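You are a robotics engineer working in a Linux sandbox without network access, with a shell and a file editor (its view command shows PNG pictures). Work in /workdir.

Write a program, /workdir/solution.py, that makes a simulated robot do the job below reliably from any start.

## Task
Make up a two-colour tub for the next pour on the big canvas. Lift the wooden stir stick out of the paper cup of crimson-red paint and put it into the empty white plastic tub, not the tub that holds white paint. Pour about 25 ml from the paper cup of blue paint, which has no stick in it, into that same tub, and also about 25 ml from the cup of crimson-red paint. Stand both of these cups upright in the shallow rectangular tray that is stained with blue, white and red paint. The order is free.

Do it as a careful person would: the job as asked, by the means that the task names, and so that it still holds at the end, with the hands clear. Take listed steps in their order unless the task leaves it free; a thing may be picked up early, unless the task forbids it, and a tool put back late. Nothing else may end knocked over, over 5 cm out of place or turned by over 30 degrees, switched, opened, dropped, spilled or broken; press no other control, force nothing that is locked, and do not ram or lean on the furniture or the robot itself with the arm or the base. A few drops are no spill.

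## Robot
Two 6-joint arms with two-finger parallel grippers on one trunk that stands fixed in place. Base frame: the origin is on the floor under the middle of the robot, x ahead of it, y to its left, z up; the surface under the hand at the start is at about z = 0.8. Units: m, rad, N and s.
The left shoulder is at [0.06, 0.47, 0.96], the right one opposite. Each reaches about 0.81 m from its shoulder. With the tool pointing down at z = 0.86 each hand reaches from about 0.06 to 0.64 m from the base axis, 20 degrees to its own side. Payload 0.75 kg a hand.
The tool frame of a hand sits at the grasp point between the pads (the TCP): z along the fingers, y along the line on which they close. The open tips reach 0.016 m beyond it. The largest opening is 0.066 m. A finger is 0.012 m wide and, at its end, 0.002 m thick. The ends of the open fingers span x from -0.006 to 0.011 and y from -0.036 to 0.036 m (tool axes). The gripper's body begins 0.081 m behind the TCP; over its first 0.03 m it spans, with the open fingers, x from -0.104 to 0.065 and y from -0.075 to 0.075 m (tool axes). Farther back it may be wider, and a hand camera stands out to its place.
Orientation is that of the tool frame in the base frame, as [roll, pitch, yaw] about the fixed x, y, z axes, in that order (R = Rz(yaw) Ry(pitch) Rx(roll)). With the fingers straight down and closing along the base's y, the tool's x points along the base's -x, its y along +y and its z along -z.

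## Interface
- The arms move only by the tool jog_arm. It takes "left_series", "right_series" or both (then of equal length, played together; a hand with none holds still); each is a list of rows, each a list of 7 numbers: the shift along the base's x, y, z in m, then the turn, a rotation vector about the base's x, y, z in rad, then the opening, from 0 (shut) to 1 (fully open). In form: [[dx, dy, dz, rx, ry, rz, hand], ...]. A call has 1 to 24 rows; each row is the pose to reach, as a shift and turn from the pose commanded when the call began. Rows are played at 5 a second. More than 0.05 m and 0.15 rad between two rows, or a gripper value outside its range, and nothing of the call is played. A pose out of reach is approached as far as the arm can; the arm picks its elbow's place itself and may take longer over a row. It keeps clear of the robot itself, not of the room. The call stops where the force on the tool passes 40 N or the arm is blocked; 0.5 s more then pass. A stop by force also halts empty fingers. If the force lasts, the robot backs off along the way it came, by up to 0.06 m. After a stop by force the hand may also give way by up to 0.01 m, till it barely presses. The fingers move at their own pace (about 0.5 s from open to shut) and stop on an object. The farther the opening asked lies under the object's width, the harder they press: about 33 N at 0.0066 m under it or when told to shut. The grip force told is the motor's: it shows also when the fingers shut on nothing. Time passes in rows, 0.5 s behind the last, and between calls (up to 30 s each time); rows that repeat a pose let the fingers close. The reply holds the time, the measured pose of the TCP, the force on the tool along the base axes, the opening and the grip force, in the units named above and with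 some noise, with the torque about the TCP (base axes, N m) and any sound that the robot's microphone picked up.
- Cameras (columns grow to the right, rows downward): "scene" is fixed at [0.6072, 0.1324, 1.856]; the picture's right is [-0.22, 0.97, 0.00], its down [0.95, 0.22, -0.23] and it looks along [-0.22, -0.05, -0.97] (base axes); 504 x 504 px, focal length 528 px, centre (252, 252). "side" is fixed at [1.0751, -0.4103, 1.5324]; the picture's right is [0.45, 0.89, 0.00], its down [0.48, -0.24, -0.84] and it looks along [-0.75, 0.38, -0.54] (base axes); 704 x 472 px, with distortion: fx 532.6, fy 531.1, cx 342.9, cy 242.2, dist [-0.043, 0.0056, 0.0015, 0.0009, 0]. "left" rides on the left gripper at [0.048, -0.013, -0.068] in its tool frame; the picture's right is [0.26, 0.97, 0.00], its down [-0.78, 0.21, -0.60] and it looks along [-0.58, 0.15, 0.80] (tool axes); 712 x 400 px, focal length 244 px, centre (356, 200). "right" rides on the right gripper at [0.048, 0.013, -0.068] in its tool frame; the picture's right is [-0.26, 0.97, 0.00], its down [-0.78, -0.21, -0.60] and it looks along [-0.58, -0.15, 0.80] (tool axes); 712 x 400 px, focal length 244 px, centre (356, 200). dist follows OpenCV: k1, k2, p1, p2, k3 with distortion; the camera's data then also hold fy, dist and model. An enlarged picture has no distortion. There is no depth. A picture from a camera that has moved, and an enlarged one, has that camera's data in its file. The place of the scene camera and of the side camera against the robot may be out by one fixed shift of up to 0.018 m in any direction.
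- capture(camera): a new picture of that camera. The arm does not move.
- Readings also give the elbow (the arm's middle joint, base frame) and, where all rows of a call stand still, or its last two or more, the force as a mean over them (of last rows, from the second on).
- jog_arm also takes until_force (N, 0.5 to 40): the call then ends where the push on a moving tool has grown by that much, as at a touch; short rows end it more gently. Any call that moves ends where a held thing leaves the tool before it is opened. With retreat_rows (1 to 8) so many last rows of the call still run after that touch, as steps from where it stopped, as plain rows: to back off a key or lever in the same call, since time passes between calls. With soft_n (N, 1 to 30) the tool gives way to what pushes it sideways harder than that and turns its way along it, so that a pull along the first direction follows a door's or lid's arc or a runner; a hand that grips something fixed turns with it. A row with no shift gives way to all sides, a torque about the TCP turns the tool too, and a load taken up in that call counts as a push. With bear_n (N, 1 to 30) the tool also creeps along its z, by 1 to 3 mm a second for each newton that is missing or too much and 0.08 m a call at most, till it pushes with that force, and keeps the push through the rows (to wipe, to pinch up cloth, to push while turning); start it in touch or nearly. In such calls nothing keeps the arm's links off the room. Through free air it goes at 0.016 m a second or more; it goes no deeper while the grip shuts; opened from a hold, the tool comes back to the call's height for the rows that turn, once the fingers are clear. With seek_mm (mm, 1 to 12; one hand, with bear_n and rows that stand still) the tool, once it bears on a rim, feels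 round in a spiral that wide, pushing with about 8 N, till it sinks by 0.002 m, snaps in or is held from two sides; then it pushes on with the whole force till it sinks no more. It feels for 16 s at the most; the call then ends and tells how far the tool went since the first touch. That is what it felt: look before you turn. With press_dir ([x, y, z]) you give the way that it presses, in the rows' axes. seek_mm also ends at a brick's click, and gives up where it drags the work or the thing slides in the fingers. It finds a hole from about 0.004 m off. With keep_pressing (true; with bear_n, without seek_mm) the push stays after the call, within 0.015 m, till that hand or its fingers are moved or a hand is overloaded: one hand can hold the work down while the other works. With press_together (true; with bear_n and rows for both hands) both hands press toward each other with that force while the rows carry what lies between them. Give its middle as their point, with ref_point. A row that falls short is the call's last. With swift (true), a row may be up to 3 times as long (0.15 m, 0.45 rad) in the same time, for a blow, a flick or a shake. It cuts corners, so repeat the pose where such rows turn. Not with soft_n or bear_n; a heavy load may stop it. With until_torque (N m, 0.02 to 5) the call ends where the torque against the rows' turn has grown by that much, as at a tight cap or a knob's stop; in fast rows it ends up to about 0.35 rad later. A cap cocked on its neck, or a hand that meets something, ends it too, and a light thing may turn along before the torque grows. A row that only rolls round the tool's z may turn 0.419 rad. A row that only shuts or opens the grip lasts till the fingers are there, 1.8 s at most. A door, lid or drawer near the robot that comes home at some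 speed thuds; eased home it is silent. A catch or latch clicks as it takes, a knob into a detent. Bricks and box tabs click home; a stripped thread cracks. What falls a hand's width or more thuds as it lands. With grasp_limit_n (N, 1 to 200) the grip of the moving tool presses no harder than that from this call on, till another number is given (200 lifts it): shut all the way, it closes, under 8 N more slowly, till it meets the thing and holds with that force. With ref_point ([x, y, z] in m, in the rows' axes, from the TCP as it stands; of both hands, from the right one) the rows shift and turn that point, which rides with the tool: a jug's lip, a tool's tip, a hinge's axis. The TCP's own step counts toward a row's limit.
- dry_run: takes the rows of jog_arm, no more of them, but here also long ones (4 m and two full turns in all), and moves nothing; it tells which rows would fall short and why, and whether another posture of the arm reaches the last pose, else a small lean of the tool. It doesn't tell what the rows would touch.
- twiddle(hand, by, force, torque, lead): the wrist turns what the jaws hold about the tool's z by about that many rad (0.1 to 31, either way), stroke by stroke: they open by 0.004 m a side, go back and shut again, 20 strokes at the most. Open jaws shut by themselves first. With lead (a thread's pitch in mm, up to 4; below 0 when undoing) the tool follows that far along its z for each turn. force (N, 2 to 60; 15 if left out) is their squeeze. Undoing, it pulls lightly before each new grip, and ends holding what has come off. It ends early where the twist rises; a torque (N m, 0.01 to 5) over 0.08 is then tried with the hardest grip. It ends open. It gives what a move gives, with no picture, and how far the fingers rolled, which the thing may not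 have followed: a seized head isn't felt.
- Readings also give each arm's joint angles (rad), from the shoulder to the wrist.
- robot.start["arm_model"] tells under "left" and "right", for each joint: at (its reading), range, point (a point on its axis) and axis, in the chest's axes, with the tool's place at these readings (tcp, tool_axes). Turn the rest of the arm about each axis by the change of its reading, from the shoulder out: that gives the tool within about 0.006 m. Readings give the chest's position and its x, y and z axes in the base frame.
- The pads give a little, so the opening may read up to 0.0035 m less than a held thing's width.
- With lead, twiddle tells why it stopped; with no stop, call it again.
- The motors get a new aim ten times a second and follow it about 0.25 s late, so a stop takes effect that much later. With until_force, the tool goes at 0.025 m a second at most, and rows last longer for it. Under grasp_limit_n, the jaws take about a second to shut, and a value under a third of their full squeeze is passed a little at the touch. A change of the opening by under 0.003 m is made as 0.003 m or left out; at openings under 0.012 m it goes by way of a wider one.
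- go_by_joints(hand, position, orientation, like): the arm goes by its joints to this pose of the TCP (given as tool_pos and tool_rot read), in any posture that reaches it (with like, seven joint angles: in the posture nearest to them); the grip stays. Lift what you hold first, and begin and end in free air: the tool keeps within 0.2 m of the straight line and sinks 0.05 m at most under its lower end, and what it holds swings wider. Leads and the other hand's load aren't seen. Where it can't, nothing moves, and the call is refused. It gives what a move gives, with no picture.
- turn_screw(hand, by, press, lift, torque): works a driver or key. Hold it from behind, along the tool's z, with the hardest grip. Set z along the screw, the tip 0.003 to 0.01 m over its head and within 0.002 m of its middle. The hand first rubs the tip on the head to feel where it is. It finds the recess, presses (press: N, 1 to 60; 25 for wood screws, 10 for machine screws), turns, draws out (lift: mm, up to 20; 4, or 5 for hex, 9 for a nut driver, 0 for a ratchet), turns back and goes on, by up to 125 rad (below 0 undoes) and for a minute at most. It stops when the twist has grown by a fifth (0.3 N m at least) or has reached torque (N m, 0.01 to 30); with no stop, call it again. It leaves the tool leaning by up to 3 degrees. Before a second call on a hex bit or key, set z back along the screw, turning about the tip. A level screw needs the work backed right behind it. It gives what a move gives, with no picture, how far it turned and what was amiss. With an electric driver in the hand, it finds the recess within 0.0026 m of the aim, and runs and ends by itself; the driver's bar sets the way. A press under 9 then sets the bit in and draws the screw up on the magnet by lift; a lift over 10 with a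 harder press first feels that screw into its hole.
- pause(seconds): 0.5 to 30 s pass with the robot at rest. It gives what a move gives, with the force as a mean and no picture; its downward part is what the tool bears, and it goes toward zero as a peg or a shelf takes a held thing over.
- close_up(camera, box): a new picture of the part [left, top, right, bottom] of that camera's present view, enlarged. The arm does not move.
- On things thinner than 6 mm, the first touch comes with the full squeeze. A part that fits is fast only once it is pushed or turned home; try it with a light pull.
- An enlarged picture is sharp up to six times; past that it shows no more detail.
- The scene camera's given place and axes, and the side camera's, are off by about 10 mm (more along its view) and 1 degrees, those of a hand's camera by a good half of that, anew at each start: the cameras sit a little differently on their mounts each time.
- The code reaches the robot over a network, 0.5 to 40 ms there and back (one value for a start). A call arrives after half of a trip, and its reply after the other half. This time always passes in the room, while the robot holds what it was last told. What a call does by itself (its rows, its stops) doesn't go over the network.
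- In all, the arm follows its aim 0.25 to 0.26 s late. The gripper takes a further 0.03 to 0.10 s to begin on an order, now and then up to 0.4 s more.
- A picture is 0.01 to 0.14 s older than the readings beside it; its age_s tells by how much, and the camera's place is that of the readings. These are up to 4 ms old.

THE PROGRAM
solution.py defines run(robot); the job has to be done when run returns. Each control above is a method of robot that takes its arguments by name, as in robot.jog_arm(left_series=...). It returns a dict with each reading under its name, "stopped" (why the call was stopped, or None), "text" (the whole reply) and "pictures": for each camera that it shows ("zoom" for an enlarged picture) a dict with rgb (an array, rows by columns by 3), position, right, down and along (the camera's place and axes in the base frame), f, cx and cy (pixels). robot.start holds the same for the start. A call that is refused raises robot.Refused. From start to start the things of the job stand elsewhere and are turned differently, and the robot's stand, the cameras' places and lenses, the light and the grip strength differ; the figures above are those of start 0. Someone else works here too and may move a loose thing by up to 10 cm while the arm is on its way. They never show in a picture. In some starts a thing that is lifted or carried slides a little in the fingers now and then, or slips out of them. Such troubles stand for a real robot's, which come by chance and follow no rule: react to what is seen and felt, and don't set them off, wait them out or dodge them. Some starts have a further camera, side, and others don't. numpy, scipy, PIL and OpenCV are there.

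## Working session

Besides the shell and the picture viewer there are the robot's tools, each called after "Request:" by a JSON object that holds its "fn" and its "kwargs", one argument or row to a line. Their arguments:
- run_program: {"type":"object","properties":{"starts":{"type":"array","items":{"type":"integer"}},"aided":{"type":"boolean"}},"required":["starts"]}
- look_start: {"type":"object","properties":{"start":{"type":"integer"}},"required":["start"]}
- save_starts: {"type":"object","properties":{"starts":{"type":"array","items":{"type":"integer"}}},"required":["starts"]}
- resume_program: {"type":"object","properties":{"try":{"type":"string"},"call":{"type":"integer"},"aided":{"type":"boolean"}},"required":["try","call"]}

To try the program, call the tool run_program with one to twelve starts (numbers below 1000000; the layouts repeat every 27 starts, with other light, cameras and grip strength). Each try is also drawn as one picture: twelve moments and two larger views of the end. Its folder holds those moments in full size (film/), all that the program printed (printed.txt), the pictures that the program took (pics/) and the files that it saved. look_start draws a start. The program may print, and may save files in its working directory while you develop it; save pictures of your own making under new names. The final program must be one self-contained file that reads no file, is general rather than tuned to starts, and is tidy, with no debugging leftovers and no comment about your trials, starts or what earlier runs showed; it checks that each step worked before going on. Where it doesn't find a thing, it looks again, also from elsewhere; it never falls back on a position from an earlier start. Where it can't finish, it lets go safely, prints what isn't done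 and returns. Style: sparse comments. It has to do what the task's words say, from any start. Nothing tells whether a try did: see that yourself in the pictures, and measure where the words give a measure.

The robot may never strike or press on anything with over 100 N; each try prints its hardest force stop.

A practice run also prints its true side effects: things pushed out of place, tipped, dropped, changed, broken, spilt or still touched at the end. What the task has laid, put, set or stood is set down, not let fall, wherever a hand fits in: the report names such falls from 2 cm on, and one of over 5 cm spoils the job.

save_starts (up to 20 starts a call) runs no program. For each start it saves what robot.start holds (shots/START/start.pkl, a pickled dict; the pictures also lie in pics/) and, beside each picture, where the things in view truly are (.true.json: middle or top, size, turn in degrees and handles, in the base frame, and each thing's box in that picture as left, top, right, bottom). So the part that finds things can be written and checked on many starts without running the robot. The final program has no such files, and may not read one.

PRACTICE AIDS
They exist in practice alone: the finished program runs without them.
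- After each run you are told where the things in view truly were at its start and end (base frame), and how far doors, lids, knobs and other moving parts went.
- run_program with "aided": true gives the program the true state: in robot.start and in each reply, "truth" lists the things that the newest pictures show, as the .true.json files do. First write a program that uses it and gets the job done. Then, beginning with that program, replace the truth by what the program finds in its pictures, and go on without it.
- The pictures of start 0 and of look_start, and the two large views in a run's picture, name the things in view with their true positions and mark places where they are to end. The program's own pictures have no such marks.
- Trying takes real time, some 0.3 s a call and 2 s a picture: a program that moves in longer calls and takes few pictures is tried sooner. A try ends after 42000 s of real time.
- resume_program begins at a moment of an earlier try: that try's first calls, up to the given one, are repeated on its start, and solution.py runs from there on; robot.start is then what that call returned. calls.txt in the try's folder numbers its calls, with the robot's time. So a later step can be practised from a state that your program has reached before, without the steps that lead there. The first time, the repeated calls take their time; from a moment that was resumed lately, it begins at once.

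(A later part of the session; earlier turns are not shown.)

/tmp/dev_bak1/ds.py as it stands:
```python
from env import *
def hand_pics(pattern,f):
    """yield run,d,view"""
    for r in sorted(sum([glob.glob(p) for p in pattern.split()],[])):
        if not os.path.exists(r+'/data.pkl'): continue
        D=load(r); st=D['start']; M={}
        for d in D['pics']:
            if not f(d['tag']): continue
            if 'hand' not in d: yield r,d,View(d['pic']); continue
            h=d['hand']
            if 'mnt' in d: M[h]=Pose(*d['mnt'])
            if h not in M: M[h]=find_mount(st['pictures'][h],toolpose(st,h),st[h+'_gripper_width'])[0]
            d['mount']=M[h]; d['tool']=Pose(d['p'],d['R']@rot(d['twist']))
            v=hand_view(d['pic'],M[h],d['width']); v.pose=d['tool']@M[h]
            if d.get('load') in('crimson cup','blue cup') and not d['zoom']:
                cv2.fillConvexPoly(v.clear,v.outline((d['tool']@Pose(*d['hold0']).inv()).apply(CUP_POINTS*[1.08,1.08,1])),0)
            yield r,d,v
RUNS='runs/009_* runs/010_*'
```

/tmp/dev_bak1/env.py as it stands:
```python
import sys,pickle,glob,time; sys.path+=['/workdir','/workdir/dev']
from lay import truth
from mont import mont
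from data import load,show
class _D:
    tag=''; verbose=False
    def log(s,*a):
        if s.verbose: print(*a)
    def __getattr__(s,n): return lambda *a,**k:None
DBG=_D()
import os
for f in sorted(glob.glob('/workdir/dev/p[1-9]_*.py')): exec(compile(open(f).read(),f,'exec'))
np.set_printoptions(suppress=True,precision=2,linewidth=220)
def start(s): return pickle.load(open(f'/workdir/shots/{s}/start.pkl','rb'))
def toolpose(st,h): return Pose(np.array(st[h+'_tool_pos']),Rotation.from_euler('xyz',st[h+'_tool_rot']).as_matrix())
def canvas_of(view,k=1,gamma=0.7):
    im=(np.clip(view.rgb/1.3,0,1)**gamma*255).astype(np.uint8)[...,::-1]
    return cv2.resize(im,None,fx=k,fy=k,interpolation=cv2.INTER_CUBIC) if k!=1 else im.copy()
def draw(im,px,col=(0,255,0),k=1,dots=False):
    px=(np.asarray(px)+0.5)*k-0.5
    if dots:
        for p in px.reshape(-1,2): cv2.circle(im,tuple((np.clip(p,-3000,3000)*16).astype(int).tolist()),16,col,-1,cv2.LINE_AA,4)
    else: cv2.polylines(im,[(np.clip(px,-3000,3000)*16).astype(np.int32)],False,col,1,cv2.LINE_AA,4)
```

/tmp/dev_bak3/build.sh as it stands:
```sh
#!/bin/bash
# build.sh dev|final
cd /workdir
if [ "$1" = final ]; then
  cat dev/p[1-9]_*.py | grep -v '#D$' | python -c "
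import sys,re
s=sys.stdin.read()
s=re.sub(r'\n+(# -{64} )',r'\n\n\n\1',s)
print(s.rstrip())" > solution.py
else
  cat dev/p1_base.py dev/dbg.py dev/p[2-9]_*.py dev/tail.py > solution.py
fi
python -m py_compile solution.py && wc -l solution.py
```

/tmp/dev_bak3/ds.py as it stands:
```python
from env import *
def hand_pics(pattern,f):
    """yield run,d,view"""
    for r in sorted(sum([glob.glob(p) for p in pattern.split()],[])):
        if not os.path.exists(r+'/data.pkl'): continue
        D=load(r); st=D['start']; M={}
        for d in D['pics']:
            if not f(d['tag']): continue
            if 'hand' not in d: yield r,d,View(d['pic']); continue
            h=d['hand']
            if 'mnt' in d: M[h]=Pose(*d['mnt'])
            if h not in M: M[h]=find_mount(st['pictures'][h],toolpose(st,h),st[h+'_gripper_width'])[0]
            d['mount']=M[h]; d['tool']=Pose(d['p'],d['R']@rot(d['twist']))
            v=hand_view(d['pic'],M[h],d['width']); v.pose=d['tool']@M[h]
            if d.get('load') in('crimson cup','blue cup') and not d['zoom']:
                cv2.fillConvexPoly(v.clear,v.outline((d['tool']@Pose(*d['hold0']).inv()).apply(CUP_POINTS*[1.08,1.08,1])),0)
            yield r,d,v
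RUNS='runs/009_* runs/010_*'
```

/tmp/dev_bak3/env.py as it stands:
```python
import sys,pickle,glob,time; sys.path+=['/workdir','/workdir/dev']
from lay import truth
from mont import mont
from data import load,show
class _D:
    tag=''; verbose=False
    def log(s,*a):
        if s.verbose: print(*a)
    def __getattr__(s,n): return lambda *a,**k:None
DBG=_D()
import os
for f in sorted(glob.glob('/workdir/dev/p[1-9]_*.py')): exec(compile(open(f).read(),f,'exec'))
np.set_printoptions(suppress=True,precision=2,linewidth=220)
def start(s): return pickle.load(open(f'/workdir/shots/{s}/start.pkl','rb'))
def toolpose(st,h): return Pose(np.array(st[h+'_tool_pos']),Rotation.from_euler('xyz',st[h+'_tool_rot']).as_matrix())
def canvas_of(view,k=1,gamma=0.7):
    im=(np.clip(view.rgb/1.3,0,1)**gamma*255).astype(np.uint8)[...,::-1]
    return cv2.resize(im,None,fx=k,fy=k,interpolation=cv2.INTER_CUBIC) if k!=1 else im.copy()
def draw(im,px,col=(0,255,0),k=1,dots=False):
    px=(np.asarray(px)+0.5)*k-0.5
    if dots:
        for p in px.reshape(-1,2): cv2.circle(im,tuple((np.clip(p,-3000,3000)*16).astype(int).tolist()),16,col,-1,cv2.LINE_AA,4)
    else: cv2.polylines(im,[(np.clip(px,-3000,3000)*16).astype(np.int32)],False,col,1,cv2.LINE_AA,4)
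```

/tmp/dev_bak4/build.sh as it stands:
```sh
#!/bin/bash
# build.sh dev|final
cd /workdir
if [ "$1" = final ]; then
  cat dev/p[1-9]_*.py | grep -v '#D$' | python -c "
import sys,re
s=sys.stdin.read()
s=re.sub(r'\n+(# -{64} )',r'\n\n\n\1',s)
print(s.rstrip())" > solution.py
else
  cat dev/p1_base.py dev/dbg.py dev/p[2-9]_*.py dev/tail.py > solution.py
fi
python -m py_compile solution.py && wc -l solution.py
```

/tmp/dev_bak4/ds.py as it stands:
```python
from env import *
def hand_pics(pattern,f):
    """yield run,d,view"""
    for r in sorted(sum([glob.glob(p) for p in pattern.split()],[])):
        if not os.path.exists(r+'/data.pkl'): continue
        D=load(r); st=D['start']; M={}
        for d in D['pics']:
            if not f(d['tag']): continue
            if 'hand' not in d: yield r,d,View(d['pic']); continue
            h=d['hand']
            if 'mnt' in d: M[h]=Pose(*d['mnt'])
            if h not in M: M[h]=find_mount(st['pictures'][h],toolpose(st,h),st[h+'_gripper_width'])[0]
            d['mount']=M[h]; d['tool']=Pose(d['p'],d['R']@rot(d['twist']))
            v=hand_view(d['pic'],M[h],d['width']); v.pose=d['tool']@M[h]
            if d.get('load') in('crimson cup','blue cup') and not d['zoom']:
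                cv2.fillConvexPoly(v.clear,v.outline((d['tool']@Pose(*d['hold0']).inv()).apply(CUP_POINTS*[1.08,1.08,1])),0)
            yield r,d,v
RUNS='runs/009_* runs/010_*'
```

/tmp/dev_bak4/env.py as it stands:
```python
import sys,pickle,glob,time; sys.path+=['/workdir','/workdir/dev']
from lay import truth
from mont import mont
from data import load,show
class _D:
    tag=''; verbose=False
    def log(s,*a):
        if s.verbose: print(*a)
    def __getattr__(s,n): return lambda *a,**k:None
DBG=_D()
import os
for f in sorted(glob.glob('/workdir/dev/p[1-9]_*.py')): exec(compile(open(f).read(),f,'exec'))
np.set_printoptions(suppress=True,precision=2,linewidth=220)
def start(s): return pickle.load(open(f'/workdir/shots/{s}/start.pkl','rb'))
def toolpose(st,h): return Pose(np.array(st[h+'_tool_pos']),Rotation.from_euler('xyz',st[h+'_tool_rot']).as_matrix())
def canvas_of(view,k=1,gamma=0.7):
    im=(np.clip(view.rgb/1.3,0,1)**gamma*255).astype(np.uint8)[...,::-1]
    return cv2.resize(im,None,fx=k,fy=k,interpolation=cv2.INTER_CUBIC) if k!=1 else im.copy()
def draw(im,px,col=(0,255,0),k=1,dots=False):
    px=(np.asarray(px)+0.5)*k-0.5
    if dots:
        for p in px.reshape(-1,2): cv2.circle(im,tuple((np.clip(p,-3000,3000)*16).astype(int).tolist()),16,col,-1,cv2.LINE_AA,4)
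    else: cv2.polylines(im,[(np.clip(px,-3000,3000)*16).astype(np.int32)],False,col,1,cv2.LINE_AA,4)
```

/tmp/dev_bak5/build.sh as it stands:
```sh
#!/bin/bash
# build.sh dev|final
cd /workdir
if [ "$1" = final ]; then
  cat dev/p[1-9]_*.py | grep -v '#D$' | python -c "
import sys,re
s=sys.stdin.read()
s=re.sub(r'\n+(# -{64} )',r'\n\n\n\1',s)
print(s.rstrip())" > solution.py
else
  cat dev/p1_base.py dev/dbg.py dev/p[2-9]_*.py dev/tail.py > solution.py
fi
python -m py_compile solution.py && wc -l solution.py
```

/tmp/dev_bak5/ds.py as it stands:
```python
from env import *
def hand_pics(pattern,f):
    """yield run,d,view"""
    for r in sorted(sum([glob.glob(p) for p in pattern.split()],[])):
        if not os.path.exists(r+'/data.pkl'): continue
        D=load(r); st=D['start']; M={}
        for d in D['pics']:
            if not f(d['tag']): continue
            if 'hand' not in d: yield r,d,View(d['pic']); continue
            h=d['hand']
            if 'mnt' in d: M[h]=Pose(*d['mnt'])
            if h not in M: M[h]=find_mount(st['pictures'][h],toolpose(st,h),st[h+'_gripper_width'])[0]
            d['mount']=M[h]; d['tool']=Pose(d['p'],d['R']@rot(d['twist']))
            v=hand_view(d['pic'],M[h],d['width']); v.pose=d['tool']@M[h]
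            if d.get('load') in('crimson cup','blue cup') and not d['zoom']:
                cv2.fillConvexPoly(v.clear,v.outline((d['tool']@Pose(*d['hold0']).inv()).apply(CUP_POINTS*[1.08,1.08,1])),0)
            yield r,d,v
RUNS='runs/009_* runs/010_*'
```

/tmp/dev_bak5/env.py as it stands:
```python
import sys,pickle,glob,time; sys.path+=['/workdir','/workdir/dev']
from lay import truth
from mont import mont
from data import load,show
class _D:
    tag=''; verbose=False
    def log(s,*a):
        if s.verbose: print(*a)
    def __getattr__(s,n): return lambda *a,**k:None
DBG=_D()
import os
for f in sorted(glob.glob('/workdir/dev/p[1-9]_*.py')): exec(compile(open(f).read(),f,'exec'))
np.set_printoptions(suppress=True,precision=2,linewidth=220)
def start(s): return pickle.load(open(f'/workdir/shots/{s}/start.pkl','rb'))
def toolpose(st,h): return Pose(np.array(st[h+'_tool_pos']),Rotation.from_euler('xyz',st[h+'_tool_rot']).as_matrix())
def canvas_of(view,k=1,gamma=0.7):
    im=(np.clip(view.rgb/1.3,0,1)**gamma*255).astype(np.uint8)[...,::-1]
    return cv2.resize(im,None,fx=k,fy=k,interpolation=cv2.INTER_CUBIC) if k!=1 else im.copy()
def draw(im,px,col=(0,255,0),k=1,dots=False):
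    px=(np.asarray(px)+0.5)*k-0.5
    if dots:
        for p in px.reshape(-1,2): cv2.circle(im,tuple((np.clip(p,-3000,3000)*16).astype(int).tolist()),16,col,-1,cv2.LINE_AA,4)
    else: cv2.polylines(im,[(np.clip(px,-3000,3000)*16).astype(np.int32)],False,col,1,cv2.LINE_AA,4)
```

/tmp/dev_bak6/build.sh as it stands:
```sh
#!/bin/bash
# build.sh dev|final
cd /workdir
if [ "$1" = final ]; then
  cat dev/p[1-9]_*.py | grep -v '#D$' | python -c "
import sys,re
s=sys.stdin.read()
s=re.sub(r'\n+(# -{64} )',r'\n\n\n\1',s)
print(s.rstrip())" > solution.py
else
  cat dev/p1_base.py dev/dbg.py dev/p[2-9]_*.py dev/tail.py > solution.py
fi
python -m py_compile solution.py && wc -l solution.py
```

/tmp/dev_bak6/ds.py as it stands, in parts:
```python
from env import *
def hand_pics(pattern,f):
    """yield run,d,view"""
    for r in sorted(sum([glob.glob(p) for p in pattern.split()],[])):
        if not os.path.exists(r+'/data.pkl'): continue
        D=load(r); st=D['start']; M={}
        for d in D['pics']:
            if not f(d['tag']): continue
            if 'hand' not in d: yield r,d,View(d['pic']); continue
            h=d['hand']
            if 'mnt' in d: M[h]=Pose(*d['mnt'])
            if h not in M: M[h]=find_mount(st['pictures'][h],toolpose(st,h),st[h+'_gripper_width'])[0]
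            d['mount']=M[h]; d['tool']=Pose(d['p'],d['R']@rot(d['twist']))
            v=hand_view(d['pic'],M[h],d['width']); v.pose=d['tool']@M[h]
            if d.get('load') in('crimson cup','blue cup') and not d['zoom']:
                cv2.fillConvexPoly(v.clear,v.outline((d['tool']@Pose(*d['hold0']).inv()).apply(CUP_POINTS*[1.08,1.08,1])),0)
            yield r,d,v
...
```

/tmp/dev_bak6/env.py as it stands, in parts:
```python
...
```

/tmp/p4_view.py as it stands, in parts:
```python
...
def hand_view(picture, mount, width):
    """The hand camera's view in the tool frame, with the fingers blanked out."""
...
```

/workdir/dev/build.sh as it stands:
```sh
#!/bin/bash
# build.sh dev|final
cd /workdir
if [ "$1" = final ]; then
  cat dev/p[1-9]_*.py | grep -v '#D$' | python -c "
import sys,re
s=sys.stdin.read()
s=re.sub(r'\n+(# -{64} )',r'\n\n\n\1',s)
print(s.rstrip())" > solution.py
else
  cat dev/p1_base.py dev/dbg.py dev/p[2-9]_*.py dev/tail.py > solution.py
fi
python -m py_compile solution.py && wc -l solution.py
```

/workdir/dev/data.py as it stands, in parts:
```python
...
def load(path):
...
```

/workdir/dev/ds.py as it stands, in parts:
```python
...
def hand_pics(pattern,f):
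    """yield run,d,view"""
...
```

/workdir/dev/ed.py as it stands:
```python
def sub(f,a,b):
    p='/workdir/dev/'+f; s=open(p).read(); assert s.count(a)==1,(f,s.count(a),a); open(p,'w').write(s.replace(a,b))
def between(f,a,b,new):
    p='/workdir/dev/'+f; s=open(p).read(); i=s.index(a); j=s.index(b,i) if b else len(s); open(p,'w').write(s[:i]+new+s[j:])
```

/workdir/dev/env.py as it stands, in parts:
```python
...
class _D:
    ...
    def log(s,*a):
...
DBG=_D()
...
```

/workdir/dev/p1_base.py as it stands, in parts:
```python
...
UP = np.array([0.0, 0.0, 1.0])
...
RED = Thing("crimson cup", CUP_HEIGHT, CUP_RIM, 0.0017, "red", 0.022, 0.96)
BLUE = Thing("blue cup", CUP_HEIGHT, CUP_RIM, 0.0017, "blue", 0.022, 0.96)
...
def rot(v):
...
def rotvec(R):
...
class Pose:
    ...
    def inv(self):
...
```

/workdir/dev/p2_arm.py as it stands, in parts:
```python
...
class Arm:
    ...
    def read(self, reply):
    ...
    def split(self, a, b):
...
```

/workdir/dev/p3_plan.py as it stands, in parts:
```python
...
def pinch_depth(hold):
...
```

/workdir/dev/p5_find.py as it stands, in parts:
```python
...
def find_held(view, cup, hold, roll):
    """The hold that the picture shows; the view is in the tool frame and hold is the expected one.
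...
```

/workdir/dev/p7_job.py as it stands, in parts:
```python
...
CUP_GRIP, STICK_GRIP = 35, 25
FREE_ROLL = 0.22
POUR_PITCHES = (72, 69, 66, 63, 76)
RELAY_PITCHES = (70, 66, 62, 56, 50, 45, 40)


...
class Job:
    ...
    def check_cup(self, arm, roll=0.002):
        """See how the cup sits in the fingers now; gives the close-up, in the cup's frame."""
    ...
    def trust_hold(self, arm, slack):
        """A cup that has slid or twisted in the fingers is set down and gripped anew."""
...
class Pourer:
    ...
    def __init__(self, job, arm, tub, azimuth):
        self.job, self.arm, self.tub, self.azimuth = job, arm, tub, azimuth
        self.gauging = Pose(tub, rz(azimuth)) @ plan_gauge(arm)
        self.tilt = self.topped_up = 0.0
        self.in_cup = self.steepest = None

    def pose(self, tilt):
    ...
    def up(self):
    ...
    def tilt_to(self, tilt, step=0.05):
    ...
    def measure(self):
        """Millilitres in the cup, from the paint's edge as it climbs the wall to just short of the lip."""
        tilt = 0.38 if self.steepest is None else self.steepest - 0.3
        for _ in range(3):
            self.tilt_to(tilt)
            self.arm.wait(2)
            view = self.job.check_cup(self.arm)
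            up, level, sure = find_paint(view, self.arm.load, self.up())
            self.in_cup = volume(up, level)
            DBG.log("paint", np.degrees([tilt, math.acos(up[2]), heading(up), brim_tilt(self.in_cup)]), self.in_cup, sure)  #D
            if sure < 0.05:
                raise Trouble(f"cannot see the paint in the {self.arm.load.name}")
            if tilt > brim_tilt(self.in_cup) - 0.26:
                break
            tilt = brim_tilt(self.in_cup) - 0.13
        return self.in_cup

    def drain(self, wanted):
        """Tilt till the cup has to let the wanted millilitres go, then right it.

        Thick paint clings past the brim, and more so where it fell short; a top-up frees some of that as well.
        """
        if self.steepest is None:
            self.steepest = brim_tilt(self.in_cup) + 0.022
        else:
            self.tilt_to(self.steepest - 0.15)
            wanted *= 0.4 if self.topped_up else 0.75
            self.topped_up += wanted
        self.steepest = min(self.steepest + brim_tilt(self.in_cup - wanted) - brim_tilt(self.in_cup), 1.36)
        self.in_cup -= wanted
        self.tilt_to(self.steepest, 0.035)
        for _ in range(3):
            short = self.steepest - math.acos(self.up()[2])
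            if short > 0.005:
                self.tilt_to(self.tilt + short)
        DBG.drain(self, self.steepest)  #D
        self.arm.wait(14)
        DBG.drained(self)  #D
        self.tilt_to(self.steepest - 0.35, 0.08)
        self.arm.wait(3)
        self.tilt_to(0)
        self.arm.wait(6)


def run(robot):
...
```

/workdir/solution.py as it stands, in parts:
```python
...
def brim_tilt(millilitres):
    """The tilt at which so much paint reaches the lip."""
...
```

```bash
cd /workdir && cat > dev/a.py <<'E'
import sys; sys.path.insert(0,'dev')
from env import *
import re
rows=[]
for r in sorted(glob.glob('runs/02[4-7]_*')+glob.glob('runs/03[47]_*')):
    if not os.path.exists(r+'/data.pkl'): continue
    D=pickle.load(open(r+'/data.pkl','rb')); seq=[]
    for d in D['pics']:
        if d['tag']=='shut': seq=[]
        if 'hold' not in d or not d['tag'].startswith('pour'): continue
        h=Pose(*d['hold']); R=d['R']@rot(d['twist']); up=h.R@R.T@UP
        name='magenta paint cup' if 'crim' in d['load'] else 'blue paint cup'
        tt=d['truth'].get(name,{}).get('tilt'); b=math.degrees(math.acos(up[2]))
        if tt is None or b<33: continue
        seq.append((tt-b,pinch_depth(h)*1e3,h.p[1]*1e3,b,d['width']*1e3,h.R))
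        if len(seq)>1:
            a,c=seq[0],seq[-1]
            rows.append((c[0]-a[0],a[1]-c[1],c[2]-a[2],c[3]-a[3],c[4]-a[4],np.degrees(rotvec(a[5]@c[5].T))[1],float(r[5:8]),float(r.split('start')[1])))
A=np.array(rows); print(len(A))
print(A[np.argsort(A[:,1])][[*range(8),*range(-14,0)]])
for cols in ([1],[1,3],[1,2,3],[1,3,5],[1,2,3,4,5]):
    X=np.c_[A[:,cols],np.ones(len(A))]; k=np.linalg.lstsq(X,A[:,0],rcond=None)[0]; print(cols,k,(A[:,0]-X@k).std(),A[:,0].std())
E
python dev/a.py
```

```text
78
[[ -4.18  -3.42   0.85   6.18  -1.    -3.92  25.    17.  ]
 [ -3.48  -3.27   0.69   6.48  -1.2   -4.46  25.    17.  ]
 [ -2.6   -2.52   0.31   9.6   -0.3    2.9   25.    19.  ]
 [  0.27  -2.43  -0.23  11.73   0.     7.1   25.    18.  ]
 [ -1.43  -2.17   1.61  10.43  -0.3   -8.71  24.    39.  ]
 [ -2.18  -1.94   0.54   6.18  -0.4   -0.73  25.    17.  ]
 [  0.2   -1.32  -0.4    8.8   -0.3    3.46  25.    18.  ]
 [ -1.65  -1.27   0.34  -1.35  -0.2   -1.14  37.   160.  ]
 [  0.92   0.74  -0.55   7.08  -0.5   -1.41  26.    18.  ]
 [  0.83   0.75   0.     1.17  -0.7   -3.25  37.   149.  ]
 [  0.17   0.86  -0.49   8.83  -0.7   -4.22  25.     1.  ]
 [  1.72   1.33  -0.75   6.28  -0.8   -3.63  24.    15.  ]
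 [  2.84   1.69  -0.64   2.16  -1.4   -3.25  37.   295.  ]
 [  1.35   1.83  -0.45   0.65  -0.8   -3.95  37.   160.  ]
 [  1.04   1.86  -0.59   1.96  -0.3   -4.43  37.   273.  ]
 [  2.54   1.99  -1.11  11.46  -1.9   -5.04  37.   293.  ]
 [  2.04   2.21  -1.16   2.96  -1.9   -4.94  37.   293.  ]
 [  3.23   3.88  -1.22  10.77  -1.5   -7.7   24.     8.  ]
 [  3.72   3.93  -1.2    8.28  -1.5   -7.54  24.     8.  ]
 [  4.24   4.15  -0.96   2.76  -1.    -4.23  24.     8.  ]
 [  0.25  17.11   1.37  13.75  -0.3    2.14  24.    22.  ]
 [ -3.17  19.31  -1.45  17.17  -0.3  -27.83  24.    22.  ]]
[1] [ 0.09 -0.17] 1.3399932392246676 1.3684895563097825
[1, 3] [ 0.12 -0.07  0.24] 1.3129563005623255 1.3684895563097825
[1, 2, 3] [ 0.04 -1.38 -0.05 -0.03] 1.1141160449380068 1.3684895563097825
[1, 3, 5] [ 0.14 -0.07  0.04  0.31] 1.3049430586114044 1.3684895563097825
[1, 2, 3, 4, 5] [ 0.12 -1.14 -0.05 -0.89  0.12 -0.27] 1.0228020152938777 1.3684895563097825
```

```bash
cd /workdir && cat > dev/a.py <<'E'
import sys; sys.path.insert(0,'dev')
from ds import *
import re
from multiprocessing import Pool
def one(run):
    G=[float(l.split()[-1]) for l in open(run+'/log.txt') if ' poured ' in l]; G=[g for g in G if g]
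    out=[]; k=0; ref=None
    for r,d,v in hand_pics(run,lambda t:t.startswith('pour') or t in('drained','early','shut')):
        if d['tag']=='shut': first=True; continue
        cup=RED if 'crim' in d['load'] else BLUE; name='magenta paint cup' if cup is RED else 'blue paint cup'
        tt=d['truth'][name].get('tilt')
        if 'hold' in d and d['tag'].startswith('pour'):
            h=Pose(*d['hold']); b=math.degrees(math.acos((h.R@d['R'].T@UP)[2]))
            if b>30 and first: ref=(pinch_depth(h),tt-b)
        if d['tag'] in('drained','early'):
            h0=Pose(*d['hold0'])
            if d['tag']=='early':
                v=hand_view(d['pic'],d['mount'],d['width'])
            v.pose=d['mount']; h,s=find_held(v,cup,h0,.002); b=math.degrees(math.acos((h.R@d['R'].T@UP)[2]))
            if d['tag']=='early': e=(round(s,2),(ref[0]-pinch_depth(h))*1e3,tt-b-ref[1]); continue
            out.append('%s %s %s early s%.2f dz%5.1f de%5.1f | drained s%.2f dz%5.1f de%5.1f tw%5.1f | g %.1f'%(run[-3:],cup.content[0],'first' if first else 'top  ',*e,s,(ref[0]-pinch_depth(h))*1e3,tt-b-ref[1],np.degrees(rotvec(h0.R@h.R.T))[1],G[k])); k+=1; first=False
    return '\n'.join(out)
print('\n'.join(Pool(4).map(one,sorted(glob.glob('runs/037_*')))))
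E
OMP_NUM_THREADS=1 python dev/a.py
```

```text
149 b first early s0.72 dz  0.1 de -0.2 | drained s0.89 dz  0.3 de -0.0 tw  0.5 | g 19.1
149 b top   early s0.91 dz  0.1 de  0.1 | drained s0.90 dz  0.2 de  0.1 tw  0.9 | g 20.6
149 r first early s0.91 dz -0.1 de  1.2 | drained s0.92 dz  0.3 de  0.9 tw  0.4 | g 29.3
160 b first early s0.65 dz  0.6 de -0.9 | drained s0.84 dz  0.5 de -0.6 tw -3.0 | g 22.2
160 r first early s0.78 dz -0.3 de -0.1 | drained s0.97 dz  0.1 de -1.3 tw -3.0 | g 27.3
227 b first early s0.77 dz -0.7 de -0.1 | drained s0.87 dz -0.5 de -0.2 tw  2.7 | g 13.0
227 b top   early s0.88 dz -1.5 de -0.0 | drained s0.92 dz -0.3 de -0.2 tw -0.1 | g 26.1
227 r first early s0.79 dz -4.6 de -1.2 | drained s0.96 dz  0.1 de -0.1 tw  0.4 | g 25.5
t23 b first early s0.77 dz -3.3 de -0.5 | drained s0.94 dz -0.3 de -0.5 tw -0.6 | g 26.3
t23 r first early s0.81 dz -0.8 de -0.5 | drained s0.93 dz -0.7 de -0.6 tw -1.2 | g 22.2
235 b first early s0.76 dz  1.0 de -0.5 | drained s0.95 dz -0.4 de -0.4 tw -0.6 | g 24.4
235 r first early s0.81 dz -0.0 de -0.7 | drained s0.92 dz -0.9 de -0.5 tw  0.7 | g 16.7
235 r top   early s0.91 dz -0.7 de -0.3 | drained s0.94 dz -1.6 de -1.6 tw  1.9 | g 23.2
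236 b first early s0.74 dz -0.3 de  0.1 | drained s0.83 dz -0.2 de  0.3 tw  0.9 | g 22.1
236 r first early s0.60 dz  0.9 de -2.3 | drained s0.77 dz -0.3 de -0.4 tw  5.1 | g 13.3
236 r top   early s0.66 dz -0.4 de -0.7 | drained s0.79 dz -0.8 de -0.6 tw  3.9 | g 22.9
273 b first early s0.59 dz -0.0 de -0.0 | drained s0.81 dz  0.7 de  0.0 tw -0.5 | g 20.1
273 r first early s0.58 dz -1.7 de -0.2 | drained s0.85 dz -0.4 de  0.2 tw  3.5 | g 27.6
274 b first early s0.74 dz -0.9 de -0.2 | drained s0.87 dz -0.5 de -1.2 tw -0.2 | g 22.7
274 r first early s0.83 dz  0.0 de -0.5 | drained s0.94 dz -0.5 de -0.4 tw -1.3 | g 20.3
283 b first early s0.72 dz -0.3 de  0.4 | drained s0.90 dz  0.1 de  0.3 tw -0.9 | g 23.5
283 r first early s0.77 dz  0.0 de  0.1 | drained s0.94 dz -0.5 de -0.1 tw -2.7 | g 24.5
288 b first early s0.94 dz -1.1 de  0.1 | drained s0.95 dz -0.7 de -0.1 tw -0.8 | g 13.7
288 b top   early s0.96 dz -0.4 de -0.2 | drained s0.96 dz -1.0 de -0.3 tw -0.1 | g 26.1
288 r first early s0.84 dz  0.3 de -0.5 | drained s0.93 dz -0.3 de -0.6 tw  5.3 | g 16.5
288 r top   early s0.96 dz  0.7 de -0.9 | drained s0.95 dz -0.3 de -0.9 tw  4.1 | g 23.0
293 b first early s0.90 dz -0.4 de -0.2 | drained s0.96 dz -0.2 de  0.6 tw  0.2 | g 22.5
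293 r first early s0.68 dz  0.6 de  0.2 | drained s0.81 dz  0.0 de  0.1 tw  3.8 | g 12.5
293 r top   early s0.91 dz  1.4 de  2.2 | drained s0.94 dz  1.6 de  1.5 tw  2.9 | g 30.9
295 b first early s0.49 dz  0.9 de  3.0 | drained s0.79 dz  1.2 de  2.7 tw -4.7 | g 26.1
295 r first early s0.78 dz -0.0 de  0.4 | drained s0.86 dz -0.1 de -0.6 tw -2.0 | g 22.0
```

```bash
cd /workdir && cat > dev/a.py <<'E'
import sys; sys.path.insert(0,'dev')
from ed import *
sub('p7_job.py','FREE_ROLL = 0.22\n','''FREE_ROLL = 0.22
CLING = {BLUE: 0.025, RED: 0.013}  # rad past the brim at which each paint lets go
SAG = 14  # rad by which a cup has rolled toward its lip, per metre that it seems to have slid
''')
sub('p7_job.py','self.in_cup = self.steepest = None','self.in_cup = self.steepest = self.depth = None')
sub('p7_job.py','''            view = self.job.check_cup(self.arm)
            up, level''','''            view = self.job.check_cup(self.arm)
            self.job.trust_hold(self.arm, 0.007)
            up, level''')
sub('p7_job.py','''        if self.steepest is None:
            self.steepest = brim_tilt(self.in_cup) + 0.022
        else:
            self.tilt_to(self.steepest - 0.15)
''','''        last_depth, self.depth = self.depth, pinch_depth(self.arm.hold)
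        if self.steepest is None:
            self.steepest = brim_tilt(self.in_cup) + CLING[self.arm.load]
        else:
            self.steepest -= SAG * max(last_depth - self.depth, 0)
            self.tilt_to(self.steepest - 0.15)
''')
E
python dev/a.py && bash dev/build.sh final && sed -n '/^class Pourer/,$p' solution.py && cat dev/fake.py | head -150
```

```text
1820 solution.py
class Pourer:
    """Tilts the held cup about its lip, over the tub."""

    def __init__(self, job, arm, tub, azimuth):
        self.job, self.arm, self.tub, self.azimuth = job, arm, tub, azimuth
        self.gauging = Pose(tub, rz(azimuth)) @ plan_gauge(arm)
        self.tilt = self.topped_up = 0.0
        self.in_cup = self.steepest = self.depth = None

    def pose(self, tilt):
        return pour_pose(self.arm, self.tub + self.job.room.beside_stick, self.azimuth, tilt)

    def up(self):
        return self.arm.hold.R @ self.arm.pose.R.T @ UP

    def tilt_to(self, tilt, step=0.05):
        tilts = self.tilt + (tilt - self.tilt) * eased(abs(tilt - self.tilt) / step)
        self.arm.follow(self.arm.postures([self.pose(between) for between in tilts]))
        self.tilt = tilt

    def gauge(self):
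        """Millilitres in the tub, always seen from the same pose; None if the tub is gone."""
        arm = self.arm
        arm.reach(self.gauging, 0.01)
        arm.wait(1)
        view = arm.view(arm.pose.inv().apply(self.tub + circle(24) * 0.055 - UP * TUB.height))
        depth = find_pool(view, self.tub)
        arm.glide(self.pose(0), 0.01)
        return depth and pool_volume(depth)

    def measure(self):
        """Millilitres in the cup, from the paint's edge as it climbs the wall to just short of the lip."""
        tilt = 0.38 if self.steepest is None else self.steepest - 0.3
        for _ in range(3):
            self.tilt_to(tilt)
            self.arm.wait(2)
            view = self.job.check_cup(self.arm)
            self.job.trust_hold(self.arm, 0.007)
            up, level, sure = find_paint(view, self.arm.load, self.up())
            self.in_cup = volume(up, level)
            if sure < 0.05:
                raise Trouble(f"cannot see the paint in the {self.arm.load.name}")
            if tilt > brim_tilt(self.in_cup) - 0.26:
                break
            tilt = brim_tilt(self.in_cup) - 0.13
        return self.in_cup

    def drain(self, wanted):
        """Tilt till the cup has to let the wanted millilitres go, then right it.

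        Thick paint clings past the brim, and more so where it fell short; a top-up frees some of that as well.
        """
        last_depth, self.depth = self.depth, pinch_depth(self.arm.hold)
        if self.steepest is None:
            self.steepest = brim_tilt(self.in_cup) + CLING[self.arm.load]
        else:
            self.steepest -= SAG * max(last_depth - self.depth, 0)
            self.tilt_to(self.steepest - 0.15)
            wanted *= 0.4 if self.topped_up else 0.75
            self.topped_up += wanted
        self.steepest = min(self.steepest + brim_tilt(self.in_cup - wanted) - brim_tilt(self.in_cup), 1.36)
        self.in_cup -= wanted
        self.tilt_to(self.steepest, 0.035)
        for _ in range(3):
            short = self.steepest - math.acos(self.up()[2])
            if short > 0.005:
                self.tilt_to(self.tilt + short)
        self.arm.wait(14)
        self.tilt_to(self.steepest - 0.35, 0.08)
        self.arm.wait(3)
        self.tilt_to(0)
        self.arm.wait(6)


def run(robot):
    job, troubles = Job(robot), 0
    for _ in range(40):
        try:
            if troubles >= 14 or not job.advance():
                break
        except job.failures as trouble:
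            print(trouble)
            troubles += 1
            for arm in job.arms:
                job.recover(arm)
    print("Not done: " + "; ".join(job.undone()) if job.undone() else "Done.")
# kinematic dry run of the job with perfect perception
from env import *
import env
class Fake:
    class Refused(Exception): pass
    def __init__(s,k):
        s.start=start(k); s.T=truth(k); s.kin={h:Kinematics(s.start,h) for h in('left','right')}
        s.q={h:np.array(s.start[h+'_joint angles'])[JOINTS] for h in s.kin}; s.w={h:.066 for h in s.kin}; s.t=0
        c=lambda n,z:Pose(at_height(s.T[n]['centre'],z),rz(np.radians(s.T[n]['yaw'])) if 'tray' in n else np.eye(3))
        s.at={RED:c('magenta paint cup',.878),BLUE:c('blue paint cup',.878),TUB:c('used mixing tub',.908),TRAY:c('drip tray',.822)}
        s.stick=RED; s.yaw=np.radians(148); s.gap=s.other=(1,'')
    def reply(s):
        r=dict(stopped=None,text='',t=s.t)
        for h,q in s.q.items():
            P=s.kin[h].forward(q); r[h+'_joint angles']=np.insert(q,2,0); r[h+'_gripper_width']=s.w[h]
            r[h+'_tool_pos']=P.p; r[h+'_tool_rot']=Rotation.from_matrix(P.R).as_euler('xyz')
        return r
    def pause(s,seconds): s.t+=seconds; return s.reply()
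    def capture(s,camera): return dict(pictures={camera:s.start['pictures'][camera]})
    def close_up(s,camera,box): return s.capture(camera)
def fake_run(k,seed=0,move=False,change=None):
    R=Fake(k); G=env.__dict__; log=[]; rnd=np.random.default_rng(seed*100+k); N=lambda *s:rnd.normal(size=len(s))*s*(seed>0)
    S=np.clip(N(.014,.014,0),-.026,.026)
    if move:
        th=[BLUE,RED,TUB,TRAY][rnd.integers(4)]
        for _ in range(200):
            p=R.at[th].p+rz(rnd.uniform(0,7))[:,0]*rnd.uniform(.04,.1)
            can=Solid(np.array([0.85,R.T['magenta paint cup']['centre'][1]-0.377,0]),2,0,(.2285,.305))
            sol=lambda t,p:Solid(p,2,t.radius,(.095,.0625) if t is TRAY else (0,0),heading(R.at[t].R[:,0]))
            pts=Pose(p,R.at[th].R).apply(rectangle(TRAY_SIZE,12,1).reshape(-1,3) if th is TRAY else circle(24)*th.radius)
            if pts[:,0].min()>.28 and min(o.distance(pts).min() for o in [can]+[sol(t,R.at[t].p) for t in R.at if t is not th])>.01:
                R.at[th]=Pose(p,R.at[th].R); log.append('moved %s %s'%(th.name,p[:2])); break
    R.at={t:P.shifted(S) for t,P in R.at.items()}
    if change: change(R)
    job=Job(R)
    def send(arm,aims,**o):
        for q in aims:
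            P=arm.kin.forward(q+arm.offsets).shifted(arm.shift); R.t+=.2
            pts=laden_points(arm.load,arm.hold) if arm.load else hand_points(arm.opening)
            for n,t in R.T.items():
                if 'size' not in t or 'foot_top_z' not in t or n in('magenta stir stick','used mixing tub','blue paint cup','drip tray','magenta paint cup'): continue
                sol=Solid(np.array(t['centre'])+S,t['foot_top_z'][1],0,(t['size'][0]/2,t['size'][1]/2),np.radians(t['yaw']))
                R.other=min(R.other,(round(float(sol.distance(P.apply(pts)).min()),3),n+'/'+DBG.tag))
            for th,sol in [('canvas',job.room.canvas)]+[(t.name,Solid(R.at[t].p,R.at[t].p[2],t.radius)) for t in (RED,BLUE,TUB)]:
                if sol is None or (arm.load and th==arm.load.name): continue
                if th!='canvas' and norm(sol.centre-P.p)<(.055 if 'cup' in th else 0) : continue
                if (arm.load is STICK or DBG.tag=='stick over') and th in(RED.name,TUB.name): continue
                dd=sol.distance(P.apply(pts))
                if os.environ.get('V') and dd.min()<0.002: print('  t%.1f'%R.t,arm.hand,arm.load and arm.load.name,th,DBG.tag,'d%.3f'%dd.min(),'pt',pts[dd.argmin()]*1000,'tcp-c',(P.p-sol.centre)*1000,'z',P.R[:,2])
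                R.gap=min(R.gap,(round(float(sol.distance(P.apply(pts)).min()),3),th+'/'+DBG.tag))
        R.t+=.5; R.q[arm.hand]=arm.aim=aims[-1]; R.w[arm.hand]=max(.006,arm.opening*.066); arm.read(R.reply())
        if arm.load in CUPS: R.at[arm.load]=Pose(at_height((arm.pose@arm.hold.inv()).p,.878),np.eye(3))
    Arm.send=send; Arm.band=lambda s,q:np.zeros(6)+1e-6
    for a in job.arms: a.play=a.play*0; a.mount=toolpose(R.start,a.hand).inv()@camera_pose(R.start['pictures'][a.hand])
    def seek(room,view,thing,near,span):
        if np.all(np.abs(R.at[thing].p-near)[:2]<span): room.at[thing]=R.at[thing]; return R.at[thing]
    Room.seek=seek; Room.calibrate=lambda s,a:(setattr(a,'offsets',np.radians(N(.6,.15,.15,2,1.2,2))+1e-9),setattr(a,'shift',S+N(.006,.006,0)))
    def hv(s,around=None,with_cup=False):
        v=s.window(); v.pose=s.pose@s.mount; return v
    Arm.view=hv
    G['find_canvas']=lambda v,b:Solid(np.array([0.85,R.T['magenta paint cup']['centre'][1]-0.377,0])+S+N(.005,.005,0),.908,0,(.2285,.305))
    def leaning(v,ves,rim):
        if DBG.tag=='stick left': R.stick=TUB
        if ves is not R.stick: return None
        A=stick_axes(R.yaw,ves.lean); return Pose(at_height(rim,.805)-rz(R.yaw)[:,0]*ves.floor-A[:,2]*.15,A)
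    G['find_leaning']=leaning; G['stick_in_hand']=lambda *a:True; G['tub_is_at']=lambda *a:True
    def held(v,c,h,r):
        first=r>.1; Rr=rot(np.radians(N(3.5,3,0) if first else N(0,1.8,0)))
        return Pose(h.p+(N(.001,.001,.002) if first else N(.0005,.0002,.0008)),Rr@h.R),1
    G['find_held']=held
    vol={RED:[60,60,35],BLUE:[60,60,35]}
    def paint(v,c,up):
        V=vol[c].pop(0) if len(vol[c])>1 else vol[c][0]
        return up,brentq(lambda l:volume(up,l)-V,-.1,.05),1
    G['find_paint']=paint; G['find_pool']=lambda v,r:0.101-0.0022*sum(d.pours for d in job.doses.values())
    if not hasattr(Room,'_v'): Room._v=Room.view
    cache={}
    def view(room,camera='scene',around=None):
        if 'v' not in cache:
            v=cache['v']=View(R.start['pictures']['scene']); c=at_height(R.T['magenta paint cup']['centre'],.878)
            p=v.onto(v.project(find_rim(v,RED,c,.07)[0]),.878); v.pose=v.pose.shifted(c-p+S)
        return cache['v']
    Room.view=view
    DBG.log=lambda *a:log.append(' '.join('%.2f'%x if isinstance(x,float) else str(x) for x in a).replace('\n','')) if a[0] in('look','pour','serve','relay','stand','TROUBLE','stick grasp') else None
    G['Job']=lambda r:job; G['print']=lambda *a:log.append(str(a[0])) if 'poured' not in str(a[0]) else None
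    t0=time.time()
    try: env.run(R)
    finally: G['Job']=type(job)
    if seed==0: print(k,'t%.0f cpu%.0f'%(R.t,time.time()-t0),R.gap[0],R.other,'|'.join(log).replace('crimson cup','R').replace('blue cup','B')[:420])
    else:
        tr=[l for l in log if l.startswith('TROUBLE')]
        print(k,seed,'t%.0f cpu%.0f'%(R.t,time.time()-t0),log[-1][:8],'relays',sum(l.startswith('relay') for l in log),'gap',R.gap,R.other,log[0] if move else '',len(tr),sorted(set(t[8:] for t in tr)),flush=True)
    return log
if __name__=='__main__':
    for seed in eval(sys.argv[2]) if len(sys.argv)>2 else [0]:
        for k in eval(sys.argv[1]): fake_run(k,seed,len(sys.argv)>3)
```

```bash
cd /workdir && python - <<'E'
p='dev/fake.py'; s=open(p).read()
s=s.replace("""    def held(v,c,h,r):
""","""    tw=[float(os.environ['TW'])] if os.environ.get('TW') else []
    def held(v,c,h,r):
        if tw and c is RED and DBG.tag.startswith('pour') and (job.arm.pose@h.inv()).R[2,2]<.95:
            return Pose(h.p+UP*.009,rot([0,-np.radians(tw.pop()),0])@h.R),1
""")
open(p,'w').write(s)
E
(TW=-22 OMP_NUM_THREADS=1 timeout 550 python dev/fake.py "range(0,27,2)" "[22]" > /tmp/f1.txt 2>&1 &
TW=22 OMP_NUM_THREADS=1 timeout 550 python dev/fake.py "range(0,27,2)" "[23]" > /tmp/f2.txt 2>&1 &
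OMP_NUM_THREADS=1 timeout 550 python dev/fake.py "range(27)" "[24]" > /tmp/f3.txt 2>&1 & wait); cut -c1-230 /tmp/f1.txt /tmp/f2.txt; grep -vc " 0 \[\]" /tmp/f3.txt; wc -l /tmp/f3.txt; grep -v " 0 \[\]" /tmp/f3.txt
```

```text
0 22 t419 cpu9 Done. relays 0 gap (0.016, 'empty tub/pour crimson cup') (0.048, 'airbrush/spot empty tub')  1 ['the crimson cup does not sit well in the fingers']
2 22 t457 cpu13 Done. relays 2 gap (0.018, 'canvas/pour crimson cup') (0.11, 'white stir stick/stand')  1 ['the crimson cup does not sit well in the fingers']
4 22 t449 cpu15 Done. relays 2 gap (0.019, 'crimson cup/near') (0.016, 'upturned paper cup/near')  1 ['the crimson cup does not sit well in the fingers']
6 22 t456 cpu17 Done. relays 2 gap (0.017, 'canvas/pour crimson cup') (0.035, 'blue stir stick/shut')  1 ['the crimson cup does not sit well in the fingers']
8 22 t421 cpu11 Done. relays 0 gap (0.016, 'empty tub/pour crimson cup') (0.017, 'upturned paper cup/near')  1 ['the crimson cup does not sit well in the fingers']
10 22 t420 cpu10 Done. relays 0 gap (0.017, 'empty tub/pour crimson cup') (0.036, 'airbrush/stand')  1 ['the crimson cup does not sit well in the fingers']
12 22 t421 cpu11 Done. relays 0 gap (0.015, 'empty tub/pour crimson cup') (0.051, 'airbrush/spot empty tub')  1 ['the crimson cup does not sit well in the fingers']
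14 22 t365 cpu7 Done. relays 0 gap (0.02, 'empty tub/pour crimson cup') (0.056, 'airbrush/spot empty tub')  0 []
16 22 t414 cpu11 Done. relays 0 gap (0.014, 'canvas/pour crimson cup') (0.043, 'airbrush/spot empty tub')  1 ['the crimson cup does not sit well in the fingers']
18 22 t449 cpu15 Done. relays 2 gap (0.009, 'canvas/pour crimson cup') (0.017, 'upturned paper cup/near')  1 ['the crimson cup does not sit well in the fingers']
20 22 t452 cpu16 Done. relays 2 gap (0.016, 'empty tub/pour crimson cup') (0.046, 'airbrush/spot empty tub')  1 ['the crimson cup does not sit well in the fingers']
22 22 t421 cpu11 Done. relays 0 gap (0.011, 'canvas/pour crimson cup') (0.019, 'upturned paper cup/near')  1 ['the crimson cup does not sit well in the fingers']
24 22 t479 cpu17 Done. relays 3 gap (0.016, 'empty tub/pour crimson cup') (0.028, 'airbrush/shut')  1 ['the crimson cup does not sit well in the fingers']
26 22 t487 cpu16 Done. relays 3 gap (0.01, 'canvas/pour crimson cup') (0.097, 'blue stir stick/stand')  1 ['the crimson cup does not sit well in the fingers']
0 23 t403 cpu11 Done. relays 0 gap (0.018, 'canvas/near') (0.031, 'airbrush/pour crimson cup')  1 ['the crimson cup does not sit well in the fingers']
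2 23 t491 cpu18 Done. relays 3 gap (0.015, 'canvas/pour crimson cup') (0.077, 'white stir stick/stand')  1 ['the crimson cup does not sit well in the fingers']
4 23 t453 cpu14 Done. relays 2 gap (0.019, 'crimson cup/near') (0.007, 'upturned paper cup/near')  1 ['the crimson cup does not sit well in the fingers']
6 23 t486 cpu16 Done. relays 3 gap (0.017, 'empty tub/pour crimson cup') (0.016, 'blue stir stick/shut')  1 ['the crimson cup does not sit well in the fingers']
8 23 t420 cpu10 Done. relays 0 gap (0.003, 'canvas/pour crimson cup') (0.004, 'upturned paper cup/pour crimson cup')  1 ['the crimson cup does not sit well in the fingers']
10 23 t421 cpu11 Done. relays 0 gap (0.014, 'empty tub/pour crimson cup') (0.021, 'airbrush/pour crimson cup')  1 ['the crimson cup does not sit well in the fingers']
12 23 t421 cpu9 Done. relays 0 gap (0.019, 'crimson cup/near') (0.014, 'airbrush/pour crimson cup')  1 ['the crimson cup does not sit well in the fingers']
14 23 t424 cpu9 Done. relays 0 gap (0.018, 'canvas/near') (0.026, 'airbrush/pour crimson cup')  1 ['the crimson cup does not sit well in the fingers']
16 23 t415 cpu8 Done. relays 0 gap (0.019, 'empty tub/pour crimson cup') (0.027, 'airbrush/pour crimson cup')  1 ['the crimson cup does not sit well in the fingers']
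18 23 t455 cpu14 Done. relays 2 gap (0.019, 'canvas/pour crimson cup') (0.018, 'upturned paper cup/near')  1 ['the crimson cup does not sit well in the fingers']
20 23 t450 cpu14 Done. relays 2 gap (0.014, 'empty tub/pour crimson cup') (0.039, 'airbrush/pour crimson cup')  1 ['the crimson cup does not sit well in the fingers']
22 23 t426 cpu11 Done. relays 0 gap (0.015, 'canvas/pour crimson cup') (0.013, 'upturned paper cup/near')  1 ['the crimson cup does not sit well in the fingers']
24 23 t506 cpu19 Done. relays 3 gap (0.013, 'blue cup/near') (0.043, 'airbrush/stand')  2 ['the crimson cup does not sit well in the fingers', 'the tub is out of reach']
26 23 t462 cpu12 Done. relays 2 gap (0.014, 'blue cup/near') (0.098, 'blue stir stick/stand')  1 ['the crimson cup does not sit well in the fingers']
1
27 /tmp/f3.txt
25 24 t451 cpu11 Done. relays 3 gap (0.018, 'crimson cup/near') (0.138, 'white stir stick/stand')  1 ['the crimson cup does not sit well in the fingers']
```

```bash
cd /workdir && bash dev/build.sh final && cp solution.py /tmp/final_v3.py && grep -c "DBG\|open(" solution.py; awk 'length>120{print FNR}' solution.py
```

```text
1820 solution.py
0
```

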